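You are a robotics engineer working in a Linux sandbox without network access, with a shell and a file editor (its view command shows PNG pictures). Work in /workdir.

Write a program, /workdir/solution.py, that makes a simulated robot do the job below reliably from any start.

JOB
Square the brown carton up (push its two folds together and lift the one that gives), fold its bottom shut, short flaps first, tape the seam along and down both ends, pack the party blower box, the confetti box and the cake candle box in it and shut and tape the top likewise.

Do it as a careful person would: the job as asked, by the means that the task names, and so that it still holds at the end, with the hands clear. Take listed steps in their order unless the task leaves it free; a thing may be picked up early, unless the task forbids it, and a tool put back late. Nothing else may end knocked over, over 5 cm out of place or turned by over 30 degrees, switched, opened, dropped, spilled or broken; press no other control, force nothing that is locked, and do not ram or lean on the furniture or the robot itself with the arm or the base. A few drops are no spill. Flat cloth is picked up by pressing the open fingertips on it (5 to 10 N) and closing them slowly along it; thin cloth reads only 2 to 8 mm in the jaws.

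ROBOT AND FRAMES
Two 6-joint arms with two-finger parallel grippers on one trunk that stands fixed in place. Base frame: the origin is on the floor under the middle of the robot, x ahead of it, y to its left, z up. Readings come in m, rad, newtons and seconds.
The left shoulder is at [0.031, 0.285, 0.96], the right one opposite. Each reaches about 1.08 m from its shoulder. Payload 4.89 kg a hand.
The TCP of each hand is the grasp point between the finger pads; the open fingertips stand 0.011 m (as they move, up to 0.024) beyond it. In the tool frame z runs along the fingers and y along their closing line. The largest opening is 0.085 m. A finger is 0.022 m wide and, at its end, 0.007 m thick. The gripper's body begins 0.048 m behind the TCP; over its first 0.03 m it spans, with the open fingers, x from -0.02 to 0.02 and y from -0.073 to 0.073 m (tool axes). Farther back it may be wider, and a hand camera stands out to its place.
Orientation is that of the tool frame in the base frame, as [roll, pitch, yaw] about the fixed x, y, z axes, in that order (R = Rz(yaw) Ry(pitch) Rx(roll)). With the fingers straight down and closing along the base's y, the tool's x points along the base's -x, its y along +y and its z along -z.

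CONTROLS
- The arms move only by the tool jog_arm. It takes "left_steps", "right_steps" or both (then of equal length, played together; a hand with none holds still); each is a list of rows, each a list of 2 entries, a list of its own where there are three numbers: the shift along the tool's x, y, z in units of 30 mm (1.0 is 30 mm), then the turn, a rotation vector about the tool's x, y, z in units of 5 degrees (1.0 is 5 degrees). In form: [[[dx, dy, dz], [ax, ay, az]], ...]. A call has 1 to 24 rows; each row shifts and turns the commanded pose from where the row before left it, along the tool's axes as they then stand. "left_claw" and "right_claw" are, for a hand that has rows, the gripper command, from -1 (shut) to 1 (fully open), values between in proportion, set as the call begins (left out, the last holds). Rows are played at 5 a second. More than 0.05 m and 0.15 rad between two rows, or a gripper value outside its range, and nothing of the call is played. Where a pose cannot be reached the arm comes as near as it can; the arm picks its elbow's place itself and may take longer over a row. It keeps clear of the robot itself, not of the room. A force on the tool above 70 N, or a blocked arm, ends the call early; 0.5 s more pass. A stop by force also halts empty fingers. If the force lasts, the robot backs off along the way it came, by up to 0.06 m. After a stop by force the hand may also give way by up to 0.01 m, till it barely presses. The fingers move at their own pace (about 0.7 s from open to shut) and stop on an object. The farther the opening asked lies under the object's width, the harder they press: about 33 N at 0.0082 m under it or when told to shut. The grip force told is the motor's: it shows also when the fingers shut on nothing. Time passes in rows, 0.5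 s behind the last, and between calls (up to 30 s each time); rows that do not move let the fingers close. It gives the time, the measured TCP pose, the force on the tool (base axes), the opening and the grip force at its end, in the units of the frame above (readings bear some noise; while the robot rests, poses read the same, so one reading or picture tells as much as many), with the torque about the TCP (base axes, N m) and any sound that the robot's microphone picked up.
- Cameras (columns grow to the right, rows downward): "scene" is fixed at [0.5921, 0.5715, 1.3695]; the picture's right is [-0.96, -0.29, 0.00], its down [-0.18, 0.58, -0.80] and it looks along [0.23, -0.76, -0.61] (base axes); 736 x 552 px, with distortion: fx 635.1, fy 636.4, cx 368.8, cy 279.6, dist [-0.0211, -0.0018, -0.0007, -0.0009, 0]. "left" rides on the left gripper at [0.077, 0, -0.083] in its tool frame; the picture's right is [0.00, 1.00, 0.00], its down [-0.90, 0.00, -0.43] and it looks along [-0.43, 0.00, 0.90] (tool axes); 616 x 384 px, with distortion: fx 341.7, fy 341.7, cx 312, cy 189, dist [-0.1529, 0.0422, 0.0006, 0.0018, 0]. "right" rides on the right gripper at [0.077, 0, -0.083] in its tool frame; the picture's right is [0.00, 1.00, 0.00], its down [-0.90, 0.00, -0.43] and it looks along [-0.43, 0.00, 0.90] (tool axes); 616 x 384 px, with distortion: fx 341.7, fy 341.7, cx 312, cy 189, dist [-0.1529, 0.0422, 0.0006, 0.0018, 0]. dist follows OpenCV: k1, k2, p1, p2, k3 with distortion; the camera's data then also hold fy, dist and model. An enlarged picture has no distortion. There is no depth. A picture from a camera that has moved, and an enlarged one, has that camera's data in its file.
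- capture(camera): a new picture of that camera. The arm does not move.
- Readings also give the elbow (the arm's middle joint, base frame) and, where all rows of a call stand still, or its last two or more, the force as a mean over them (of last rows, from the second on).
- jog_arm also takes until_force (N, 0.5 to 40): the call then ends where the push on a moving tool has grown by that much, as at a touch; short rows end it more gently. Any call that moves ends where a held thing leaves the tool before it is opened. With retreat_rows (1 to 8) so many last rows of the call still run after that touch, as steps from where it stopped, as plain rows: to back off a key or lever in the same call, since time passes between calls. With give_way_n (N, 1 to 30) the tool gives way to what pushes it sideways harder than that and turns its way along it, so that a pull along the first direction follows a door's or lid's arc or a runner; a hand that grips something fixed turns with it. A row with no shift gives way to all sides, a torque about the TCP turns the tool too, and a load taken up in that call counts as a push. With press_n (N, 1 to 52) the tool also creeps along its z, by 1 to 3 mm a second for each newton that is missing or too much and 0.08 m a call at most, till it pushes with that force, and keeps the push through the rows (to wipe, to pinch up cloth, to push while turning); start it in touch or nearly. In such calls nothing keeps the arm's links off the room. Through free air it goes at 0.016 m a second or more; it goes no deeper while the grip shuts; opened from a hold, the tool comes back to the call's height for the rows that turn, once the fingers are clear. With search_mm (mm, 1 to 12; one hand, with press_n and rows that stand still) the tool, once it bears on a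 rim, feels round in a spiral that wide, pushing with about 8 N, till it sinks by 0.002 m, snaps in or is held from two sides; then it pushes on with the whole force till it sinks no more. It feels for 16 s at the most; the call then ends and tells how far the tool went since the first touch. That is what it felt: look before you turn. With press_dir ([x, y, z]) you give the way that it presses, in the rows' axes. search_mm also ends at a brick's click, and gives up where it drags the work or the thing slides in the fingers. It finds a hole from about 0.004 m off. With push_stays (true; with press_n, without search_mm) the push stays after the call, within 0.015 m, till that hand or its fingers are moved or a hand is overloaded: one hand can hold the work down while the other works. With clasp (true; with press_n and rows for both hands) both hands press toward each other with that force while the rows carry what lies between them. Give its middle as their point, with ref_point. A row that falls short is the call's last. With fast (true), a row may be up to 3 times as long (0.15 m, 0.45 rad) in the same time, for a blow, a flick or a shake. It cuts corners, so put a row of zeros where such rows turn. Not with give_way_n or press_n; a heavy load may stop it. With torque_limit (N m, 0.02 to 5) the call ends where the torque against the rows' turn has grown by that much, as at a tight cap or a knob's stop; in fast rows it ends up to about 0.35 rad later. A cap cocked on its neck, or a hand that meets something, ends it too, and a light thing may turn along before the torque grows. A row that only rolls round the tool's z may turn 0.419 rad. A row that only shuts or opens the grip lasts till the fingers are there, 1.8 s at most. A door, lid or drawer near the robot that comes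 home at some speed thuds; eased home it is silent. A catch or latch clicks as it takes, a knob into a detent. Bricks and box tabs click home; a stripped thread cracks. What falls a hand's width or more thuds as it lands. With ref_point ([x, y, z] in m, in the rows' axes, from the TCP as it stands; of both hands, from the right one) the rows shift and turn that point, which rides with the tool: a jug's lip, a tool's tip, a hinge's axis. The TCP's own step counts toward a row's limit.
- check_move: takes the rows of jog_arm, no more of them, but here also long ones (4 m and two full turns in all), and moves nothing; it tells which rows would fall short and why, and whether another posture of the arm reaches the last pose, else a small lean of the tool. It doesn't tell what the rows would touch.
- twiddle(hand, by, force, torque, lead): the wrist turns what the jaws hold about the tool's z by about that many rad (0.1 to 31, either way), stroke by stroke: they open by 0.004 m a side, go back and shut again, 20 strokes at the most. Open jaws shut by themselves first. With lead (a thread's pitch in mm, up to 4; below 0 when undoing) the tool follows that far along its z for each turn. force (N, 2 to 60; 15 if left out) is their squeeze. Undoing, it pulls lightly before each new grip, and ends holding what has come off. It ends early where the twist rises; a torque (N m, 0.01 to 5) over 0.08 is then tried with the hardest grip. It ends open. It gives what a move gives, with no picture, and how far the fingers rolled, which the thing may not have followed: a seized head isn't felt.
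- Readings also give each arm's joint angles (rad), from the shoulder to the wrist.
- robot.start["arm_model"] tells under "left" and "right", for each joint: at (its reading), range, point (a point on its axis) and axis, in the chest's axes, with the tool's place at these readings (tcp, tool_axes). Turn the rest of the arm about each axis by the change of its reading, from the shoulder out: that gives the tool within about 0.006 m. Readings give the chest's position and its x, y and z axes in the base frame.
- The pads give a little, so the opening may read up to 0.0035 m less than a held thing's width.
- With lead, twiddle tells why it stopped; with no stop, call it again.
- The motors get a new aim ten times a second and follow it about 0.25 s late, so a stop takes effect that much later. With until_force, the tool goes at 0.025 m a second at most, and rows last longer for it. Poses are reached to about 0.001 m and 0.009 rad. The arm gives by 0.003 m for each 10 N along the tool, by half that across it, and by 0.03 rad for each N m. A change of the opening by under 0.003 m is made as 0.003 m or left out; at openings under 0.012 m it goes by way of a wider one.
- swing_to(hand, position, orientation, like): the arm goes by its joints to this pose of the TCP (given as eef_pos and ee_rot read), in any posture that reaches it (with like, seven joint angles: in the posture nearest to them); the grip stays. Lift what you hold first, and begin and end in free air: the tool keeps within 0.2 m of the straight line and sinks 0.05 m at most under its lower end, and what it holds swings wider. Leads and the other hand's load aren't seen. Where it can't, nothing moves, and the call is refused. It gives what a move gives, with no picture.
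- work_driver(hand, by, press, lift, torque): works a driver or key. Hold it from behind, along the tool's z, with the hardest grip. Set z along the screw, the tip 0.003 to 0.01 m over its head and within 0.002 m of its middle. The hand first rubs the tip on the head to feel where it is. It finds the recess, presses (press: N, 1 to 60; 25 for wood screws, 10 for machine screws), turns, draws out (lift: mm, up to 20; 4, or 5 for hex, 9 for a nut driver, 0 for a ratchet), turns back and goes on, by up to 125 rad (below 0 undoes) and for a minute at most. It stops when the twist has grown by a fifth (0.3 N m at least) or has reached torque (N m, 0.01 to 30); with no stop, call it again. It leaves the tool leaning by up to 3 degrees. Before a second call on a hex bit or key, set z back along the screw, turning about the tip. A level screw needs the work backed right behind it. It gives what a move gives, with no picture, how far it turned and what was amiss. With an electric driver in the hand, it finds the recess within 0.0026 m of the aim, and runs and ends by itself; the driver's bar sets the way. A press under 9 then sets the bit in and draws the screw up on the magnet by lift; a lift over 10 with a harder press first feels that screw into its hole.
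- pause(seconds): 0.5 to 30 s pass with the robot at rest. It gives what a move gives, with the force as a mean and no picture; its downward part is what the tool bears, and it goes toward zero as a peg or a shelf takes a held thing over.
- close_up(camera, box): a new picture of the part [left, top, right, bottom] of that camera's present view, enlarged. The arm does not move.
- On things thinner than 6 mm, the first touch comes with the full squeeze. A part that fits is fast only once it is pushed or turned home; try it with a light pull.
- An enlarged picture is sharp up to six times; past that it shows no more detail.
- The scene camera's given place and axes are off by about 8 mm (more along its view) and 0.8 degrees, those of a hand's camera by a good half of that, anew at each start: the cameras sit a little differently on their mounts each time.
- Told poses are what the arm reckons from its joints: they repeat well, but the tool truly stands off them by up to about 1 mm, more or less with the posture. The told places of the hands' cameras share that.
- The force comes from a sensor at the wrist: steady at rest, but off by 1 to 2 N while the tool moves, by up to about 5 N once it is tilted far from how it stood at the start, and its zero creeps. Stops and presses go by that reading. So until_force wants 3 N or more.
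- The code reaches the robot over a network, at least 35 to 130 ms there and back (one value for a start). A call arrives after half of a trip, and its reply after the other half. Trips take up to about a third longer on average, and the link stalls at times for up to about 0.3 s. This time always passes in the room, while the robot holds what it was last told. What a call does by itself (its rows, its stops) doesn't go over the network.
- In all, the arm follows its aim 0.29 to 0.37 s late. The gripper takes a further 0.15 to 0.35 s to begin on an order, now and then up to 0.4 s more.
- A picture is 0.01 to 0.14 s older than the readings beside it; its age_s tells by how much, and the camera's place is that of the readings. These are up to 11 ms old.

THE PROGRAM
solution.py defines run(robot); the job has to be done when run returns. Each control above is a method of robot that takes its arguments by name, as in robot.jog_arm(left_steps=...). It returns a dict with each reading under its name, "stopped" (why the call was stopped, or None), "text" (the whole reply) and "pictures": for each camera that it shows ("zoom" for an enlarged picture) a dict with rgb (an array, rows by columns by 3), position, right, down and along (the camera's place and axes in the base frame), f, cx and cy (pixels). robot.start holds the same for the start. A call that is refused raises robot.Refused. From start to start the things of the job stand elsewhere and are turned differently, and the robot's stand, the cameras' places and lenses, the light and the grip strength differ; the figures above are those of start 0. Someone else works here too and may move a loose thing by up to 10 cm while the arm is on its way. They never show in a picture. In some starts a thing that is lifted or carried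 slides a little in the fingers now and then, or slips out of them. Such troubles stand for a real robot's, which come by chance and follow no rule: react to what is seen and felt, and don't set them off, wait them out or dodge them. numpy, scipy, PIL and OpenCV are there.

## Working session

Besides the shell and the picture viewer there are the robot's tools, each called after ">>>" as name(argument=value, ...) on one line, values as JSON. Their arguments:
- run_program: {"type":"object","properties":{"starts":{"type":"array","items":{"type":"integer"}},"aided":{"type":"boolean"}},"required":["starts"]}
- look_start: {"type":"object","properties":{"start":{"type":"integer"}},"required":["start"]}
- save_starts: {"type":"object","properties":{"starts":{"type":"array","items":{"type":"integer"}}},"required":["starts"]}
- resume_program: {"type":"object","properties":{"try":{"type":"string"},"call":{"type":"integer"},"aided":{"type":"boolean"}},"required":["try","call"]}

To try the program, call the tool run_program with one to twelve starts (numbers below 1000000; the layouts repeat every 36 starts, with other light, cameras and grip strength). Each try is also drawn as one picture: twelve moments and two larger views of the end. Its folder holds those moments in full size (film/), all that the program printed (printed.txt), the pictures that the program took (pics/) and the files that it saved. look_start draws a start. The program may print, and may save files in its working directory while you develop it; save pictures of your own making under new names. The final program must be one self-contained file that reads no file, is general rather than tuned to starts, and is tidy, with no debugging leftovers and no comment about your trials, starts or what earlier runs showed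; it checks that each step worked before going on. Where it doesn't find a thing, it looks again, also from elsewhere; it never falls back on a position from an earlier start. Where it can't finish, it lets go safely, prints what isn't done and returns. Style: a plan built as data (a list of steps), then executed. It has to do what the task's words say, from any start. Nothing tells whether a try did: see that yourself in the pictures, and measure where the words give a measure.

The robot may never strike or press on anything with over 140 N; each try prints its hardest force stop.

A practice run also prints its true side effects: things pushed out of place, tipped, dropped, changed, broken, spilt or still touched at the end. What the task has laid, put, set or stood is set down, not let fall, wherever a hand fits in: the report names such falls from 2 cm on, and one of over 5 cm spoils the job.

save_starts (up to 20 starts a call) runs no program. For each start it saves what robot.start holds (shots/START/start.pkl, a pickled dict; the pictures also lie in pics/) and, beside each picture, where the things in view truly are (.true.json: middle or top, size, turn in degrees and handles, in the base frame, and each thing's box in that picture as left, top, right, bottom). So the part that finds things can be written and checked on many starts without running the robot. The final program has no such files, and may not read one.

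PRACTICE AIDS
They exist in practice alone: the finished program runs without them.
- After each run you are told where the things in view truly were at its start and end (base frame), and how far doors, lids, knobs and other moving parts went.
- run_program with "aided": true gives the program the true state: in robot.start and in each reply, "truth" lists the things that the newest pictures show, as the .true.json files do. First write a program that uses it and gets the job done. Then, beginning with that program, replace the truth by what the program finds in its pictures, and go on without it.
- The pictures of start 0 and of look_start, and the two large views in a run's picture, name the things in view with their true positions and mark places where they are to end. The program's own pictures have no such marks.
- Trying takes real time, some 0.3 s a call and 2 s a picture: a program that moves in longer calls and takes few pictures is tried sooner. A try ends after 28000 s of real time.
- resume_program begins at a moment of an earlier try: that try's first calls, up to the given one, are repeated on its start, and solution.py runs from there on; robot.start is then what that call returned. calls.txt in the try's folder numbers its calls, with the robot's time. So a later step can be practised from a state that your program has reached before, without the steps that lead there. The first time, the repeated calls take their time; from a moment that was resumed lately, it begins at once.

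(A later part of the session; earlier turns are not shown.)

```bash
cd /workdir && cat src/d_vision.py
```

```text
# ---------------------------------------------------------------- seeing

CORNERS = np.array(list(product((-1.0, 1.0), repeat=3)))
TABLE_MIDDLE = CORNERS * (0.15, 0.42, 0) + (0.84, -0.18, TABLE)
# The table's colour as the logarithms of red to green, of blue to green and of green; the things' by hue and strength.
MINT = (-0.19, -0.05, 5.25)
TINTS = {"party blower box": (181, 11, 0.4, 0.55), "confetti box": (-83, 11, 0.4, 0.55), "cake candle box": (35, 10, 0.15, 0.25),
         "tape": (-58, 16, 0.58, 0.72)}


def ramp(value, low, high):
    return np.clip((value - low) / (high - low), 0, 1)


def corners_of(block):
    return apply(block.pose, CORNERS * block.half)


def sample(image, pixels):
    """An image's values at (column, row) places, given as an array of rows by columns by 2."""
    return cv2.remap(image, pixels.astype(np.float32), None, cv2.INTER_LINEAR)


# How far a hand camera sits off its told place (m, degrees), and a matrix that weighs changes of that.
Mount = namedtuple("Mount", "error weight")
TOLD_MOUNT = Mount(np.zeros(6), np.diag(1 / np.array([0.004] * 3 + [0.45] * 3)))


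class View:
    """A picture without its distortion. Its colours are told by hue, strength and light.

    The table is the gauge for them: its colour here is added to the swatches, those of this camera's earlier pictures.
    """

    def __init__(self, picture, swatches):
        self.told = self.pose = pose_of(picture["position"], np.column_stack([picture[axis] for axis in ("right", "down", "along")]))
        lens = np.array([[picture["f"], 0, picture["cx"]], [0, picture.get("fy", picture["f"]), picture["cy"]], [0, 0, 1]])
        self.focal, self.centre = 0.92 * picture["f"], lens[:2, 2]
        wider = np.array([[self.focal, 0, self.centre[0]], [0, self.focal, self.centre[1]], [0, 0, 1]])
        layers = np.dstack([picture["rgb"], np.ones(picture["rgb"].shape[:2])]).astype(np.float32)
        layers = cv2.undistort(layers, lens, np.array(picture.get("dist", np.zeros(5)), float), None, wider)
        self.rgb = cv2.GaussianBlur(layers[..., :3], (0, 0), 0.7)
        red, green, blue = np.log(self.rgb + 4).transpose(2, 0, 1)
        u, v = red - green, blue - green
        mint = (u + v < -0.13) & (u > -0.42) & (np.abs(v) < 0.22) & (green > 4.2) & (self.cover([TABLE_MIDDLE]) > 0)
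        if mint.mean() > 0.02:
            swatches.append((np.median(u[mint]), np.median(v[mint]), np.percentile(green[mint], 75)))
        gauge = np.median(swatches or [MINT], axis=0)
        u, v = u - gauge[0] + MINT[0], v - gauge[1] + MINT[1]
        self.hue, self.strength, self.light = np.degrees(np.arctan2(v, u)), np.hypot(u, v), green - gauge[2]
        black = ramp(self.light, -1.0, -1.3) * ramp(self.strength, 0.25, 0.15)
        self.telling = np.float32(cv2.erode(np.float32(layers[..., 3] > 0.99), np.ones((5, 5))) * (1 - black))
        self.screen = 0

    def remounted(self, error):
        """The same picture for a camera that sits off its told place by that much."""
        view = copy(self)
        view.pose = self.told @ shift(*error[:3]) @ turn(*error[3:])
        return view

    def screened(self, blocks):
        """The same picture, in which nothing speaks against a thing where these blocks may hide it."""
        view = copy(self)
        view.screen = self.cover([corners_of(block) for block in blocks])
        return view

    def pixels(self, points):
        local = apply(inverse(self.pose), points)
        return local[..., :2] / np.maximum(local[..., 2:], 0.01) * self.focal + self.centre

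    def on_level(self, pixels, height, frame=np.eye(4)):
        """Where the rays through these pixels meet that height of a frame."""
        pose = inverse(frame) @ self.pose
        rays = np.insert((np.asarray(pixels) - self.centre) / self.focal, 2, 1, axis=-1) @ pose[:3, :3].T
        return pose[:3, 3] + rays * (height - pose[2, 3]) / np.minimum(rays[..., 2:], -1e-3)

    def cover(self, solids):
        """The mask of the picture that these convex solids, each given by its corners, would fill."""
        mask = np.zeros(self.rgb.shape[:2], np.uint8)
        for solid in solids:
            cv2.fillConvexPoly(mask, cv2.convexHull(np.clip(self.pixels(solid) * 8, -30000, 30000).astype(np.int32)), 1, shift=3)
        return mask

    def tinted(self, hue, width, weak, strong):
        return ramp(np.abs(wrap(self.hue - hue)), 1.4 * width, width) * ramp(self.strength, weak, strong)

    def colour(self, name):
        """How much each pixel has the colour of that thing, from 0 to 1."""
        if name == "table":
            return self.tinted(-162, 22, 0.08, 0.13) * ramp(self.strength, 0.5, 0.38)
        if name == "board":
            return self.tinted(-62, 18, 0.12, 0.17) * ramp(self.strength, 0.42, 0.34) * ramp(self.light, -0.7, -0.5)
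        if name == "carton":
            return self.tinted(-55, 22, 0.2, 0.3) * (1 - ramp(self.strength, 0.42, 0.33) * ramp(self.light, -0.5, -0.35))
        if name == "gun":
            return np.maximum(self.colour("tape"), self.tinted(-4, 14, 0.3, 0.5))
        return self.tinted(*TINTS[name])

    def patches(self, name):
        """The outlines of the patches of a thing's colour."""
        mask = cv2.morphologyEx(np.uint8(self.colour(name) * self.telling > 0.5), cv2.MORPH_CLOSE, np.ones((9, 9)))
        return cv2.findContours(mask, cv2.RETR_EXTERNAL, cv2.CHAIN_APPROX_SIMPLE)[0]

    def box_evidence(self, name):
        """A box's patches are filled in for its labels. Its sides may lie in deep shade, so its top has a second map that tells more against it."""
        filled = np.zeros(self.rgb.shape[:2], np.uint8)
        for patch in self.patches(name):
            cv2.fillConvexPoly(filled, cv2.convexHull(patch), 1)
        own = np.maximum(self.colour(name), cv2.erode(filled, np.ones((5, 5))))
        table = self.colour("table") * ramp(self.light, 0.15, 0.05)
        others = np.maximum.reduce([self.colour(other) for other in ("board", "carton", *BOXES) if other != name] + [table])
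        against = (1 - own) * others * (1 - self.screen)
        return [np.float32(image * self.telling) for image in (own - SIDEW * against, -(1 - SIDEW) * against)]

    def evidence(self, name):
        """Maps that are 1 where a pixel speaks for that thing, -1 against it and 0 where it tells nothing.

        The second map is for the gun's side plate, where that hides its colour.
        """
        if name in BOXES:
            return self.box_evidence(name)
        own = self.colour(name)
        against = np.maximum(self.colour("table"), 0.15) if name == "board" else 1.0
        body = np.float32((own - (1 - own) * against * (1 - self.screen)) * self.telling)
        return [body, -body - np.float32(0.5 * own)]


SIDEW = 0.4
def sought_at(name, place):
    """Whether the thing may lie there: over the table, and a box not on the tape gun's side."""
    return 0.53 < place[0] < 1.15 and (-0.38 if name in BOXES else -0.9) < place[1] < 0.5


def blobs(views, name, height, most=3):
    """Where the largest patches of a thing's colour lie, taken to be at that height."""
    places = []
    for view in views:
        mask = cv2.morphologyEx(np.uint8(view.colour(name) * view.telling > 0.5), cv2.MORPH_CLOSE, np.ones((9, 9)))
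        _, _, stats, centres = cv2.connectedComponentsWithStats(mask)
        largest = [k for k in 1 + np.argsort(-stats[1:, cv2.CC_STAT_AREA])[:most] if stats[k, cv2.CC_STAT_AREA] > 60]
        places += [view.on_level(centres[k], height)[:2] for k in largest]
    return [place for place in places if sought_at(name, place)]


Fit = namedtuple("Fit", "thing score match")
HUB, HANDLE_FRONT = np.array([-0.1035, 0.059, 0.024]), -0.1655
SOLIDS = {"gun": [CORNERS * (0.066, 0.011, 0.018) + (-0.229, 0.033, 0),
                  np.array([HUB + (ROLL * cos(angle), ROLL * sin(angle), z) for angle in range(0, 360, 12) for z in (0, -0.048)])],
          "board": [CORNERS * BOARD / 2]}
SIDE_PLATE = np.array([(x, y, -0.028) for x, y in ((-0.182, 0.017), (-0.182, 0.075), (-0.074, 0.076), (0.013, 0.005), (0.004, -0.008))])


def solids_of(name, thing):
    """For each map of a thing's evidence, the convex solids that should cover it."""
    if name == "carton":
        return [[corners_of(plate) for plate in thing.plates()]]
    if name in BOXES:
        body = corners_of(box_block(name, thing))
        return [[body], [body[np.argsort(body[:, 2])[4:]]]]
    solids, plate = [apply(thing, solid) for solid in SOLIDS[name]], [apply(thing, SIDE_PLATE)]
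    return [solids + plate, plate] if thing[2, 2] < -0.7 else [solids]


def fit_shape(views, name, placed, starts, steps, tries=3):
    """Climbs from the best starts to the values for which the thing, as placed(values) has it, covers the most evidence.

    The match is the share of its picture that has its colour, in the second best view or the only one.
    """
    maps = [view.evidence(name) for view in views]
    colours = [np.maximum(layers[0], 0) for layers in maps]

    def tally(values, views=views, maps=maps):
        shape = solids_of(name, placed(values))
        masks = [(image, view.cover(solids)) for view, layers in zip(views, maps) for image, solids in zip(layers, shape)]
        return sum(cv2.mean(image, mask)[0] * cv2.countNonZero(mask) for image, mask in masks)

    def in_sight(image):
        return [image, -image] if name == "gun" else [image]

    def climb(values):
        best, scale = tally(values), 1.0
        while scale > 0.04:
            before = best
            for step in np.vstack([np.diag(steps), -np.diag(steps)]) * scale:
                while (score := tally(values + step)) > best:
                    values, best = values + step, score
            scale *= 0.5 if best == before else 1.0
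        matches = [tally(values, [view], [in_sight(colour)]) / max(400.0, tally(values, [view], [in_sight(view.telling)])) for view, colour in zip(views, colours)]
        return Fit(placed(values), best, min(sorted(matches)[-2:], default=0.0))
    starts = sorted(np.array(starts, float), key=partial(tally, maps=[in_sight(-colour) for colour in colours]))
    return max((climb(values) for values in starts[:tries]), key=lambda fit: fit.score, default=Fit(None, 0.0, 0.0))


def steepness(view, pixels, normals, reach):
    """Along lines through the pixels, in half pixels: their places, and how fast the colour changes there."""
    lines = pixels[:, None] + np.arange(-reach, reach + 0.1, 0.5)[:, None] * normals[:, None]
    return lines, np.linalg.norm(sample(view.rgb, lines + 0.7 * normals[:, None]) - sample(view.rgb, lines - 0.7 * normals[:, None]), axis=2)


def outline_marks(view, plates, reach):
    """Points on the carton's outline as (plate, place in it), with their normals and where the picture has that edge."""
    marks, normals = [], []
    for index, plate in enumerate(plates):
        seen = view.pixels(corners_of(plate))
        hull = cv2.convexHull(np.float32(seen), returnPoints=False).ravel()
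        for a, b in zip(hull, np.roll(hull, -1)):
            side = seen[b] - seen[a]
            for share in np.arange(4, np.hypot(*side) - 4, 4) / np.hypot(*side):
                marks.append((index, *(CORNERS[a] + share * (CORNERS[b] - CORNERS[a])) * plate.half))
                normals.append(unit((side[1], -side[0])))
    marks, normals = np.array(marks), np.array(normals)
    lines, steep = steepness(view, view.pixels(marked_points(plates, marks)), normals, reach)
    brown, beside = np.float32(view.colour("carton")), 2.5 * normals[:, None]
    step = sample(brown, lines - beside) - sample(brown, lines + beside)
    rows, best = np.arange(len(marks)), np.argmax(steep * ramp(step, 0.3, 0.7), axis=1)
    around = np.clip(best[:, None] + np.arange(-2, 3), 0, steep.shape[1] - 1)
    pull = steep[rows[:, None], around] - steep[rows[:, None], around].min(axis=1, keepdims=True) + 1e-6
    edges = np.einsum("nk,nkd->nd", pull / pull.sum(axis=1, keepdims=True), lines[rows[:, None], around])
    outside = lines[:, [steep.shape[1] // 2]] + beside
    bare = sample(view.cover([corners_of(plate) for plate in plates]), outside)[:, 0] == 0
    told = sample(view.telling, outside + beside)[:, 0] > 0.8
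    good = bare & told & (step[rows, best] > 0.6)
    return marks[good], normals[good], edges[good], np.sum(bare & told)


def marked_points(plates, marks):
    poses = np.array([plate.pose for plate in plates])[marks[:, 0].astype(int)]
    return np.einsum("nij,nj->ni", poses[:, :3, :3], marks[:, 1:]) + poses[:, :3, 3]


def fit_outline(views, carton, mount):
    """Fits the carton's outline and with it the camera's mount. Returns both and the share of the outline that shows."""
    first = np.array([carton.x, carton.y, carton.heading, carton.corner, *carton.flaps])
    slack = np.array([0.02, 0.02, 5, 5 if carton.corner > 10 else 0.1, 2, 2, 2, 2])

    def shaped(values):
        return replace(carton, x=values[0], y=values[1], heading=values[2], corner=values[3], flaps=tuple(values[4:8]))

    def misses(values):
        plates = shaped(values).plates()
        return np.concatenate([np.sum((view.remounted(values[8:]).pixels(marked_points(plates, marks)) - edges) * normals, axis=1)
                               for view, (marks, normals, edges, _) in zip(views, found)])

    def residuals(values):
        miss = misses(values)
        soft = np.sign(miss) * np.sqrt(np.log1p((miss / 0.8) ** 2)) * 0.5
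        return np.concatenate([soft, (values[:8] - first) / slack, mount.weight @ (values[8:] - mount.error)])
    values = np.concatenate([first, mount.error])
    for reach in (9, 5, 3):
        found = [outline_marks(view.remounted(values[8:]), shaped(values).plates(), reach) for view in views]
        result = least_squares(residuals, values, x_scale=np.concatenate([slack, [0.004] * 3, [0.45] * 3]), ftol=1e-4)
        values = result.x
    spread = np.linalg.inv(result.jac.T @ result.jac)[8:, 8:]
    share = np.sum(np.abs(misses(values)) < 1.5) / max(100, sum(marks[3] for marks in found))
    return shaped(values), Mount(values[8:], np.linalg.cholesky(np.linalg.inv(spread)).T), share


def hidden(view, points, blocks):
    """Which points lie behind one of the blocks."""
    behind = np.zeros(len(points), bool)
    for block in blocks:
        eye, way = apply(inverse(block.pose), view.pose[:3, 3]), (points - view.pose[:3, 3]) @ block.pose[:3, :3] + 1e-9
        a, b = (-block.half - eye) / way, (block.half - eye) / way
        enter = np.minimum(a, b).max(axis=1)
        behind |= (enter < np.maximum(a, b).min(axis=1)) & (enter < 0.99)
    return behind


def fit_flaps(views, carton):
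    """Tries each flap at all folds, for the one where its free edge shows and the card's colour is covered best."""
    maps = [view.evidence("carton")[0] for view in views]

    def folded(wall, fold):
        return replace(carton, flaps=carton.flaps[:wall] + (fold,) + carton.flaps[wall + 1:])

    def score(wall, fold):
        plates = folded(wall, fold).plates()
        solids, flap = [corners_of(plate) for plate in plates], plates.pop(3 * wall + 1)
        edge = apply(flap.pose, np.linspace((-0.9, 0, 1), (0.9, 0, 1), 24) * flap.half)
        total = -0.04 * abs(fold - carton.flaps[wall])
        for view, image in zip(views, maps):
            pixels = view.pixels(edge)
            normals = np.tile(unit((pixels[-1] - pixels[0])[::-1] * (1, -1)), (len(edge), 1))
            lines, steep = steepness(view, pixels, normals, 2)
            contrast = (steep / (sample(view.rgb, lines).mean(axis=2) + 15)).max(axis=1)
            shown = ~hidden(view, edge, plates) & (sample(view.telling, lines).max(axis=1) > 0.5)
            total += np.sum(np.clip(contrast / 0.15 - 1, -1, 1)[shown]) + np.sum(image * view.cover(solids)) / 60
        return total
    for wall, folds in ((FRONT, range(-60, 92, 3)), (BACK, range(-60, 92, 3)), (LEFT, range(-21, 130, 3)), (RIGHT, range(-21, 130, 3))):
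        carton = folded(wall, max([carton.flaps[wall], *map(float, folds)], key=lambda fold: score(wall, fold)))
    return carton


def find_carton(views, guess, mount, starts):
    """The carton near the guess or one of these (x, y, heading), as fit_outline gives it."""
    def shaped(values):
        return replace(guess, x=values[0], y=values[1], heading=values[2], corner=float(np.clip(values[3], 2, 178)))
    starts = [(guess.x + x, guess.y + y, guess.heading) for x, y in product((0, -0.06, 0.06), repeat=2)] + list(starts)
    carton = fit_shape(views, "carton", shaped, [(*start, guess.corner) for start in starts], (0.012, 0.012, 5, 6), tries=2).thing
    if not carton.lying and min(carton.flaps) < 80:
        carton = fit_flaps(views, carton)
    return fit_outline(views, carton, mount)


def find_table(views):
    """The x of the table's near edge and the y of its left end."""
    xs, ys = np.arange(0.4, 0.8, 0.0025), np.arange(-0.5, 0.4, 0.005)
    grid = np.stack([*np.meshgrid(xs, ys), np.full((len(ys), len(xs)), TABLE)], axis=-1)
    maps = [np.float32((2 * np.maximum(view.colour("table"), view.colour("carton")) - 1) * view.telling) for view in views]
    votes = np.sign(sum(sample(image, view.pixels(grid)) for view, image in zip(views, maps)))
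    edge = np.argmin(np.cumsum(votes[ys < 0.2].sum(axis=0)))
    return xs[edge], ys[np.argmax(np.cumsum(np.percentile(votes[:, edge:edge + 28], 70, axis=1)))]


def find_resting(views, name, rests, places):
    """The best fit of a thing that lies in one of these rests near one of these (x, y, heading)."""
    fits = [fit_shape(views, name, lambda values: flat_pose(*values) @ rest, places, (0.008, 0.008, 6)) for rest in rests]
    return max(fits, key=lambda fit: fit.score)


def all_ways(places, period=180, aheads=(0.0,)):
    """Starts for a fit at all headings, with the thing's middle so far ahead of one of the places."""
    return [(x + ahead * cos(heading), y + ahead * sin(heading), heading) for (x, y), heading, ahead in product(places, range(0, period, 20), aheads)]


def search(views, name, rests, **ways):
    """The best fit of a thing at any group of patches of its colour."""
    places, fits = blobs(views, name, TABLE + 0.03), [Fit(None, 0.0, 0.0)]
    while places:
        near = [np.linalg.norm(place - places[0]) < 0.12 for place in places]
        fit = find_resting(views, name, rests, all_ways(compress(places, near), **ways))
        if sought_at(name, np.vstack(solids_of(name, fit.thing)[0]).mean(axis=0)):
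            fits.append(fit)
        places = list(compress(places, np.logical_not(near)))
    return max(fits, key=lambda fit: fit.score * min(fit.match, 0.3))


def find_tumbled(views, name, near, plates):
    """The best fit of a box near that point: flat, on its side or on its end, at any height and tilt."""
    def placed(rest, values):
        return flat_pose(*values[:4]) @ turn(*np.clip(values[4:], -40, 40)) @ rest

    def between(view, plate):
        return np.prod(apply(inverse(plate.pose), [view.pose[:3, 3], near])[:, 1]) < 0
    views = [view.screened([plate for plate in plates if between(view, plate)]) for view in views]
    starts = [(*way, z, 0, 0) for z in TABLE + np.array([0.02, 0.05, 0.08])
              for way in all_ways(place for place in blobs(views, name, z + 0.01, most=1) if np.linalg.norm(place - near[:2]) < 0.08)]
    return max((fit_shape(views, name, partial(placed, rest), starts, (0.008, 0.008, 6, 0.008, 6, 6)) for rest in BOX_RESTS), key=lambda fit: fit.score)


# Flat, upside down, on its edge with the roll down and with the roll up.
GUN_RESTS = [shift(z=height) @ turn(y=nod) @ turn(x=roll) @ shift(*-GUN_MIDDLE)
             for height, nod, roll in ((GUN_HEIGHT, 0, 0), (GUN_HEIGHT, 0, 180), (0.0526, -20.7, -90), (0.047, -6.6, 90))]


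def box_slide(view, name, tool, in_hand):
    """How far a held box lies along its length from where it was gripped."""
    fit = fit_shape([view], name, lambda values: tool @ in_hand @ shift(values[0], 0, values[1]) @ turn(y=values[2]),
                    [(x, 0, nod) for x, nod in product(np.arange(-0.03, 0.031, 0.01), (0, -8, 8))], (0.003, 0.003, 2))
    return (inverse(tool @ in_hand) @ fit.thing)[0, 3] if fit.match > 0.3 else 0.0


def gun_marks(view, gun):
    """Pixels on the dark ring round the held gun's hub, and on the front of its handle."""
    spokes = view.pixels(apply(gun, [HUB + np.outer(np.linspace(0.024, 0.052, 200), (cos(angle), sin(angle), 0)) for angle in range(90, 271, 10)]))
    light = cv2.GaussianBlur(sample(view.rgb.sum(axis=2), spokes), (41, 1), 5)
    lines = view.pixels(apply(gun, [np.linspace((-0.185, y, 0.018), (-0.145, y, 0.018), 200) for y in (0.03, 0.033, 0.036)]))
    red = sample(np.float32(view.tinted(-4, 14, 0.3, 0.5)), lines)
    return (spokes[np.arange(len(spokes)), light.argmin(axis=1)], lines[np.arange(len(lines)), np.cumsum(red - 0.5, axis=1).argmax(axis=1)])


def gun_gauge(view, gun, marks):
    """What these marks measure on a gun in that pose: the ring's radii and where the handle ends."""
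    ring, front = (view.on_level(pixels, height, gun) for pixels, height in zip(marks, (HUB[2], 0.018)))
    return np.concatenate([np.linalg.norm(ring - HUB, axis=1), front[:, 0]])


def slid_gun(view, tool, in_hand, gauge, slack=(0.006, 0.003, 0.006, 5)):
    """The gun in the tool frame after a slide between the pads, for which it measures that gauge, and how far it misses.

    The pads' sideways give is fitted too, but left out of the result.
    """
    def slid(values):
        return shift(*values[:3]) @ turn(y=values[3]) @ in_hand

    def residuals(values):
        return np.concatenate([(gun_gauge(view, tool @ slid(values), marks) - gauge) / 0.0004, values / slack])
    values = np.zeros(4)
    for _ in range(3):
        marks = gun_marks(view, tool @ slid(values))
        values = least_squares(residuals, values, x_scale=slack, loss="soft_l1").x
    return slid(values * (1, 0, 1, 1)), 0.0004 * np.median(np.abs(residuals(values)))


def tape_gaps(views, carton):
    """The parts of the seam, and of the walls under its ends, on which none of these views shows tape."""
    top, end = carton.rim + CARD / 2, LONG / 2 + CARD / 2
    parts = {f"stretch {k + 1} of the seam": (np.linspace((0, y - 0.015, top), (0, y + 0.015, top), 9), UP) for k, y in enumerate((-0.08, -0.04, 0, 0.04, 0.08))}
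    for name, way in (("the left end", 1), ("the right end", -1)):
        parts[name] = (np.linspace((0, way * end, top - 0.014), (0, way * end, top - 0.034), 9), (0, way, 0))

    def shows(view, line, normal):
        strips = apply(carton.frame, [line + (x, 0, 0) for x in (-0.007, 0.007, -0.052, 0.052)])
        if unit(view.pose[:3, 3] - strips.mean(axis=(0, 1))) @ carton.frame[:3, :3] @ normal < 0.3:
            return False
        strength, light = (np.median(sample(image, view.pixels(strips)), axis=1) for image in (view.strength, view.light))
        return np.all((strength[:2] > strength[2:].min() + 0.2) | (light[:2] > light[2:].max() + 0.25))
    return [name for name, part in parts.items() if not any(shows(view, *part) for view in views)]
```

```bash
cd /workdir && sed -n 1,360p src/f_steps.py
```

```text
# ---------------------------------------------------------------- opening the carton

WORK_HEADING = 50.0
OPENED, STOOD_CORNER = 25.0, 53.0
PINCH_DEPTH = 0.012
TIP_HEADING, TIP_LEAN, TIP_PITCH = 30.0, 30.0, 50.0


def sides(poses):
    """Turns a list of {hand: pose} into {hand: list of poses}."""
    return {hand: [pair[hand] for pair in poses] for hand in poses[0]}


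def best_place(job, carton, places, room):
    """Of (x, y, heading, cost), the cheapest place that leaves this room beside the other things."""
    def cost(place):
        block = carton.at(flat_pose(*place[:3])).block
        gaps = [min(gap_between(block, thing) for thing in things) for things in (job.world.left_things(), job.world.right_things())]
        return place[3] + sum(200 * max(0.0, want - gap) ** 2 / want for want, gap in zip(room, gaps))
    return flat_pose(*min(places, key=cost)[:3])


def fold_pose(frame, way, y, z=0.0, lean=0.0):
    """The open fingers against the lying carton's left (way 1) or right (way -1) fold."""
    return frame @ aim((0, y, z + 0.003 + 0.011 * sin(lean)), (0, -way * sin(lean), -cos(lean)), (0, way, 0), fingertip(0.05))


def flat_place(job):
    """Where the flat carton leaves room for a hand at each fold, in reach of both."""
    world, fold, places = job.world, (LONG + SHORT) / 2 + 0.023, []
    for x, y, heading in product(np.arange(0.755, 0.84, 0.025), np.arange(-0.38, -0.09, 0.01), (0, -10, 10)):
        frame = flat_pose(x, y, heading)
        left = [joints_for("left", fold_pose(frame, 1, fold - advance, 0, lean)) for advance, lean in ((0.055, 0), (0.11, 20))]
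        if x > world.edge + 0.1 and all(angles is not None and angles[2] > 0.4 for angles in left):
            room = min(room_for_hand(fold_pose(frame, way, way * fold), world.left_things() + world.right_things()) for way in (1, -1))
            places.append((x, y, heading, abs(y + 0.25) + 2 * abs(x - 0.78) + 0.005 * abs(heading) + 20 * max(0.0, 0.02 - room)))
    return best_place(job, world.carton, places, (0.03, 0.03))


def lay_ready(job):
    """Slides the flat carton to where both hands can get at its folds."""
    arms, world = job.arms, job.world
    for _ in range(5):
        carton, goal = world.carton, flat_place(job)
        far, angle = apart(carton.frame, goal)
        if carton.corner > OPENED or (far < 0.015 and angle < 4):
            return

        def tips(frame, height):
            return {"left": aim(apply(frame, (-0.07, 0.14, height)), (0.3, -0.3, -1), (-1, 0, 0), fingertip(0) + 0.004),
                    "right": aim(apply(frame, (-0.02, -0.14, height)), (0, 0, -1), (-1, 0, 0), fingertip(0))}
        for hand, pose in tips(carton.frame, 0.07).items():
            arms.travel(hand, pose, grip=0)
        arms.follow(**tips(carton.frame, 0.02))
        arms.push(11, 0.03, left=-UP, right=-UP)
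        sunk = {hand: arms.aimed[hand][2, 3] - pose[2, 3] for hand, pose in tips(carton.frame, 0).items()}
        way = [tips(blend(carton.frame, goal, share), 0) for share in np.linspace(0, 1, 7)[1:]]
        arms.follow(step=0.012, rest=1, **{hand: [shift(z=sunk[hand]) @ pose for pose in poses] for hand, poses in sides(way).items()})
        arms.nudge(left=0.07 * UP, right=0.07 * UP)
        job.see_carton(carton.at(goal))
    raise Trouble("the flat carton does not come to lie ready")


def square_up(job):
    """Pushes the two folds together and lifts the one that gives till the walls stand square."""
    arms, carton = job.arms, job.world.carton
    if carton.corner > OPENED:
        return
    frame, across = carton.frame, carton.frame[:3, 1]
    fold = LONG / 2 + carton.skew + 0.011
    for hand, way in zip(HANDS, (1, -1)):
        arms.travel(hand, fold_pose(frame, way, way * (fold + 0.012), 0.1), grip=0.05)
    arms.approach(left=fold_pose(frame, 1, fold + 0.012), right=fold_pose(frame, -1, -fold - 0.012))
    arms.push(7, 0.03, left=-across, right=across)
    left, right = (apply(inverse(frame), arms.pose(hand)[:3, 3])[1] for hand in HANDS)

    def folds(corner, squeeze):
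        closed = SHORT * (1 - cos(corner))
        advance = min(closed, 0.08)
        return {"left": fold_pose(frame, 1, left - advance - squeeze, 0, np.clip((corner - 35) / 2, 0, 20)),
                "right": fold_pose(frame, -1, right + closed - advance + squeeze, SHORT * (sin(corner) - sin(carton.corner)))}
    arms.follow(step=0.008, **folds(carton.corner, 0.0145))
    rise = [(4, 0.0145), (7, 0.01), (11, 0.0065), (18, 0.0035), (30, 0.001)] + [(corner, 0) for corner in range(40, 91, 10)]
    arms.follow(step=0.008, swing=3.5, **sides([folds(*stage) for stage in rise if stage[0] > carton.corner]))
    back = [folds(corner, 0)["right"] for corner in range(80, 39, -10)]
    arms.follow(step=0.015, right=back + [shift(*-0.025 * across) @ back[-1], shift(*-0.035 * across + 0.08 * UP) @ back[-1]])
    arms.nudge(left=0.02 * across + 0.01 * UP)
    arms.nudge(left=0.05 * across + 0.16 * UP)
    floor = left - 0.011 - 0.08 - LONG / 2
    job.see_carton(carton.at(frame @ shift(y=floor - SHORT / 2 * cos(42)), corner=42.0))
    if job.world.carton.corner <= OPENED:
        raise Trouble("the carton has not opened")


def pinch_pose(carton, lean=0.0, back=0.0):
    """The hand on the middle of the back wall's flap, leaning outward."""
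    point = (carton.half_depth, -carton.skew, WALL / 2 + FLAP - PINCH_DEPTH + back)
    return carton.body @ aim(point, (-sin(lean), 0, -cos(lean)), (0, -1, 0))


def pinch(job, pose, free):
    """Takes the flap with the right hand, coming from a free pose."""
    arms = job.arms
    arms.travel("right", free, grip=0.055)
    arms.approach(right=pose)
    arms.take("right", 0, 0.0015, 0.014, "the flap")
    job.world.held.add("carton")


def let_go_of_flap(job):
    job.arms.release("right", 0.05)
    job.arms.follow(right=job.arms.aimed["right"] @ shift(z=-0.07))
    job.world.held.discard("carton")


def work_place(job):
    """Where the standing carton is in reach of both hands, clear of the other things and of a hand that takes a box."""
    world = job.world
    standing = replace(world.carton, corner=90.0, lying=False, flaps=(0.0,) * 4)
    x, places = max(0.7, world.edge + 0.1), []
    for y in np.arange(-0.32, -0.17, 0.01):
        spread = standing.at(flat_pose(x, y, WORK_HEADING), flaps=(-36.0, 0.0, -36.0, 0.0)).plates()
        rooms = [max(room_for_hand(grip, spread) for grip in box_grips(name, box)[:2]) for name, box in world.boxes.items()]
        places.append((x, y, WORK_HEADING, abs(y + 0.2) + 5 * standing.sealed * max(0.0, 0.025 - min(rooms))))
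    return best_place(job, standing, places, (0.035, 0.03))


def stand_up(job):
    """Takes the carton by its back wall's flap, the roof's as it lies, and stands it at the work place with that flap on top."""
    arms, world, carton = job.arms, job.world, job.world.carton
    goal = carton.at(work_place(job), lying=False, corner=max(carton.corner, STOOD_CORNER))

    def stands_there():
        far, angle = apart(world.carton.frame, goal.frame)
        return not world.carton.lying and far < 0.035 and angle < 12
    if stands_there():
        return
    lean = (16 if carton.sealed else 22) * carton.lying
    start = shift(z=0.004 * carton.lying) @ pinch_pose(carton, lean)
    pinch(job, start, shift(*0.06 * carton.body[:3, 2]) @ start)
    world.other_states = [goal]
    hand, half = inverse(carton.block.pose) @ pinch_pose(carton), carton.block.half

    def hanging(frame, pitch):
        """The hand's pose where the carton, tipped up by that much, hangs just clear of the things on the table."""
        return frame @ shift(z=half[0] * cos(pitch) + half[2] * sin(pitch) + 0.03) @ turn(y=pitch - 90) @ hand
    midway, first = blend(carton.frame, replace(goal, heading=carton.heading).frame, 0.7), lean if carton.lying else 90
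    way = [hanging(blend(carton.frame, midway, share), first + (90 - first) * share) for share in np.linspace(0, 1, 9)]
    arms.follow(step=0.02, swing=4.5, right=way + [shift(z=0.03) @ pinch_pose(goal)], rest=2)
    arms.follow(step=0.003, until=4, right=shift(z=-0.003) @ pinch_pose(goal))
    let_go_of_flap(job)
    job.see_carton(goal, carton)
    if not stands_there():
        raise Trouble("the carton does not stand at the work place")


def fork_pose(carton, back=0.0):
    """The left hand's open fingers astride the corner between the front wall and the left wall."""
    half = carton.corner / 2
    inward = np.array([sin(half), -cos(half), 0])
    depth = (0.015 * cos(half) - CARD / 2) / sin(half) - back
    point = np.array([-carton.half_depth, LONG / 2 + carton.skew, 0.02]) + depth * inward
    return carton.body @ aim(point, inward * sin(58) - UP * cos(58), -inward, fingertip(0.03) - 0.007)


def true_up(job):
    """Shears the standing carton past square so that it springs back to square."""
    arms, farthest = job.arms, 130.0
    for _ in range(4):
        carton = job.world.carton
        if carton.corner > 85:
            return
        pinch(job, pinch_pose(carton), pinch_pose(carton, back=0.07))
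        arms.travel("left", fork_pose(carton, 0.07), grip=0.03)
        arms.approach(left=fork_pose(carton, 0.008))

        def stages(start, end):
            return sides([{"left": fork_pose(replace(carton, corner=corner)), "right": pinch_pose(replace(carton, corner=corner), back=0.002)}
                          for corner in np.linspace(start, end, 12)])
        arms.follow(step=0.012, rest=2, **stages(carton.corner, farthest))
        arms.follow(step=0.015, **stages(farthest, 90))
        arms.follow(left=fork_pose(replace(carton, corner=90.0), 0.08))
        let_go_of_flap(job)
        job.see_carton(replace(carton, corner=90.0))
        farthest = min(150.0, farthest + 1.3 * (90 - job.world.carton.corner))
    raise Trouble("the carton does not stay square")


# ---------------------------------------------------------------- folding the flaps

def flap_pose(carton, wall, fold, radius, lean, sway=0.0, face=1):
    """The shut fingertips on the outer (face 1) or inner (face -1) side of a flap that is folded so far."""
    out = np.array([(-1, 0, 0), (0, 1, 0), (1, 0, 0), (0, -1, 0)][wall], float)
    hinge = out * SHORT / 2 + UP * carton.rim if wall in (FRONT, BACK) else out * LONG / 2 + UP * (carton.rim - 0.004)
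    normal = face * (out * cos(fold) + UP * sin(fold))
    along = -UP - out * sin(lean) / cos(lean) - np.cross(UP, out) * sin(sway) / cos(sway)
    bulk = 0.002 + np.abs(normal @ aim((0, 0, 0), along, out)[:3, :2]) @ (0.01, 0.006)
    return carton.frame @ aim(hinge + radius * (UP * cos(fold) - out * sin(fold)) + bulk * normal, along, out, fingertip(0))


def sweep_flaps(job, pair, folds):
    """Brings both hands down to the first fold, takes them through the others and lifts them off."""
    arms = job.arms
    for hand, pose in pair(folds[0]).items():
        arms.travel(hand, pose @ shift(z=-0.045), grip=0)
    arms.approach(**pair(folds[0]))
    for start, end in zip(folds, folds[1:]):
        arms.follow(step=0.015, rest=1, **sides([pair(fold) for fold in np.linspace(start, end, 2 + int(abs(end - start) / 7))]))
    arms.follow(**{hand: arms.aimed[hand] @ shift(z=-0.05) for hand in HANDS})


def spread_long_flaps(job):
    """Bends both long flaps outward, so that the hand and its camera fit in between. Holding the front one keeps the light carton in place."""
    arms = job.arms
    for farthest in ((-66, -70), (-72, -82)):
        carton = job.world.carton

        def pair(front, back):
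            held = aim((0, 0, FLAP - PINCH_DEPTH), (0, -sin(12), -cos(12)), (0, 1, 0))
            return {"left": flap_pose(carton, BACK, back, 0.06, 20, 25, face=-1),
                    "right": carton.frame @ shift(-SHORT / 2, 0, carton.rim) @ turn(y=front) @ held}
        front, back = carton.flaps[FRONT], carton.flaps[BACK]
        first = pair(front, back + 22)
        pinch(job, first["right"], first["right"] @ shift(z=-0.06))
        arms.travel("left", first["left"] @ shift(z=-0.045), grip=0)
        arms.approach(left=first["left"])
        for start, end in (((front, back - 5), farthest), (farthest, (-32, -32))):
            arms.follow(step=0.015, swing=5, rest=1, **sides([pair(*folds) for folds in np.linspace(start, end, 9)]))
        arms.follow(left=arms.aimed["left"] @ shift(z=-0.06))
        let_go_of_flap(job)
        job.see_carton(replace(carton, flaps=(-33.0, carton.flaps[LEFT], -33.0, carton.flaps[RIGHT])))
        if max(job.world.carton.flaps[FRONT], job.world.carton.flaps[BACK]) < -20:
            return
    raise Trouble("the long flaps do not stay spread")


def fold_short_flaps(job):
    """Folds both short flaps well into the carton, so that they spring back to level."""
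    for deepest in (165, 172, 172):
        carton = job.world.carton

        def pair(fold):
            return {"left": flap_pose(carton, LEFT, fold, 0.058, np.clip(165 - fold, 5, 25)),
                    "right": flap_pose(carton, RIGHT, fold, 0.058, np.interp(fold, (20, 80, 130, 160), (3, 14, 14, 5)))}
        sweep_flaps(job, pair, (min(carton.flaps[LEFT], carton.flaps[RIGHT], 60) - 22, deepest, 70))
        job.see_carton(replace(carton, flaps=(carton.flaps[FRONT], 92.0, carton.flaps[BACK], 92.0)))
        if min(job.world.carton.flaps[LEFT], job.world.carton.flaps[RIGHT]) > 83:
            return
    raise Trouble("the short flaps do not stay down")


def fold_long_flaps(job):
    """Folds both long flaps down on the short ones; they spring half way back."""
    carton = job.world.carton

    def pair(fold):
        return {"left": flap_pose(carton, BACK, fold, 0.05, 25, 30), "right": flap_pose(carton, FRONT, fold, 0.05, 25)}
    sweep_flaps(job, pair, (min(carton.flaps[FRONT], carton.flaps[BACK]) - 24, 95, 30))
    job.see_carton(replace(carton, flaps=(45.0, carton.flaps[LEFT], 45.0, carton.flaps[RIGHT])))
    if min(job.world.carton.flaps[FRONT], job.world.carton.flaps[BACK]) < 28:
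        raise Trouble("the long flaps are not folded")


# ---------------------------------------------------------------- taping

TAPE_DOWN, GUN_LIFT = 0.058, 0.14
HANDLE_WIDTHS, ROLL_WIDTHS = (0.019, 0.028), (0.044, 0.062)


def gets_down_to(job, grip, height):
    """Whether the right hand can come down to this grip from that height."""
    world = job.world
    things = world.carton.plates() + world.boxes_besides(None)
    return reaches("right", [shift(z=share * height) @ grip for share in (1, 0.5, 0)]) and room_for_hand(grip, things) > 0


def working_grip(job):
    """The grip to tape with, twisted a little where the arm's reach needs that, or None if the gun does not lie ready for it."""
    gun = job.world.gun
    nominal = gun @ GUN_GRIP
    grips = (shift(*nominal[:3, 3]) @ turn(z=twist) @ pose_of(axes=nominal[:3, :3]) for twist in sorted(range(-14, 15), key=abs))
    return next((grip for grip in grips if gets_down_to(job, grip, GUN_LIFT)), None) if gun[2, 2] > 0.7 else None


def way_off(grip):
    """Back along the fingers, and then up."""
    return [grip @ shift(z=-0.055), shift(z=0.05) @ grip @ shift(z=-0.055)]


def grip_gun(job, grip, in_gun, widths, height, place):
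    """Grips the gun, so that the hand has that pose in the gun's frame, to be set down at that place."""
    arms, world = job.arms, job.world
    opening = min(0.085, widths[1] + 0.032)
    arms.travel("right", shift(z=height) @ grip, grip=opening)
    arms.follow(right=shift(z=0.07) @ grip)
    arms.approach(right=grip)
    arms.take("right", 0, *widths, "the tape gun")
    world.held.add("gun")
    arms.load["right"] = moved_balls(inverse(in_gun), GUN_BALLS)

    def put_down():
        arms.travel("right", shift(z=height) @ place @ in_gun)
        if not arms.follow(step=0.005, until=10, right=shift(z=0.015) @ place @ in_gun):
            arms.follow(step=0.003, until=5, right=shift(z=-0.01) @ place @ in_gun)
        arms.release("right", opening)
        world.held.discard("gun")
        world.gun = place
        arms.follow(step=0.015, right=way_off(arms.aimed["right"]))
    job.put_down = put_down


def take_gun(job):
    world, grip = job.world, working_grip(job)
    if grip is None:
        raise Trouble("the tape gun does not lie ready")
    if world.gun_home is None:
        world.gun_home = grip @ inverse(GUN_GRIP)
    grip_gun(job, grip, GUN_GRIP, HANDLE_WIDTHS, GUN_LIFT, world.gun_home)
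    job.gauge_gun()
    job.arms.follow(step=0.02, right=shift(z=GUN_LIFT) @ grip)


def righting(gun):
    """Where to grip a fallen gun, how wide it is there, and how to set it down, reckoned from lying on its side.

    One that lies upside down is stood on its roll. One that stands on its edge is leant over till it settles on its side.
    """
    if gun[2, 2] > 0.7:
        return apply(gun, GUN_HOLD[:3, 3]), HANDLE_WIDTHS, np.eye(4)
    if gun[2, 2] < -0.7:
        stood = shift(0, HUB[1], -GUN_HEIGHT) @ turn(x=-103) @ shift(0, -HUB[1] - ROLL, -HUB[2])
        return apply(gun @ GUN_HOLD, (-0.025, 0, 0)), HANDLE_WIDTHS, stood
    edge, lean = (-ROLLER, 40) if gun[2, 1] > 0 else (HUB[1] + ROLL, -40)
    leant = shift(0, edge, -GUN_HEIGHT) @ turn(x=lean) @ shift(0, -edge, GUN_HEIGHT)
    return apply(gun, (-0.112, HUB[1], 0)) + 0.036 * UP, ROLL_WIDTHS, leant


def fetch_gun(job):
    """Brings a fallen gun a stage nearer to lying on its side at its place."""
    world, height, body = job.world, 0.08, gripper_balls(0.06, fingers=False)
    point, widths, stage = righting(world.gun)
    level = flat_pose(*point[:2], heading_of(world.gun), point[2])
    places = [shift(x=-nearer) @ world.gun_home @ shift(*GUN_MIDDLE) @ turn(z=turned) @ shift(*-GUN_MIDDLE)
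              for turned, nearer in product(sorted(range(-180, 180, 20), key=abs), (0, 0.07))]
    places = [place for place in places if min(gap_between(block, world.carton.block) for block in gun_blocks(place)) > 0.02] or places[:1]

    def free(grip):
        if not gets_down_to(job, grip, height) or not reaches("right", [shift(z=-0.01) @ grip, *way_off(grip)]):
            return False
        arm = arm_balls("right", joints_for("right", grip), body)
        return (distance_to(world.table, arm[:, :3]) - arm[:, 3]).min() > 0.015
    for sway, place, tilt, spin in product((0, 12, -12, 24, -24), places, (15, 30, 0, -15, -30, 45, -45), (0, 180)):
        hand = turn(y=-tilt) @ turn(x=180) @ turn(z=spin)
        grip, in_gun = level @ turn(x=sway) @ hand, inverse(world.gun) @ level @ hand
        if gap_of_balls(moved_balls(in_gun, body), GUN_BALLS) > -0.005 and free(grip) and free(place @ stage @ in_gun):
            grip_gun(job, grip, in_gun, widths, height, place @ stage)
            job.arms.follow(step=0.02, right=shift(z=height) @ grip)
            job.put_down()
```

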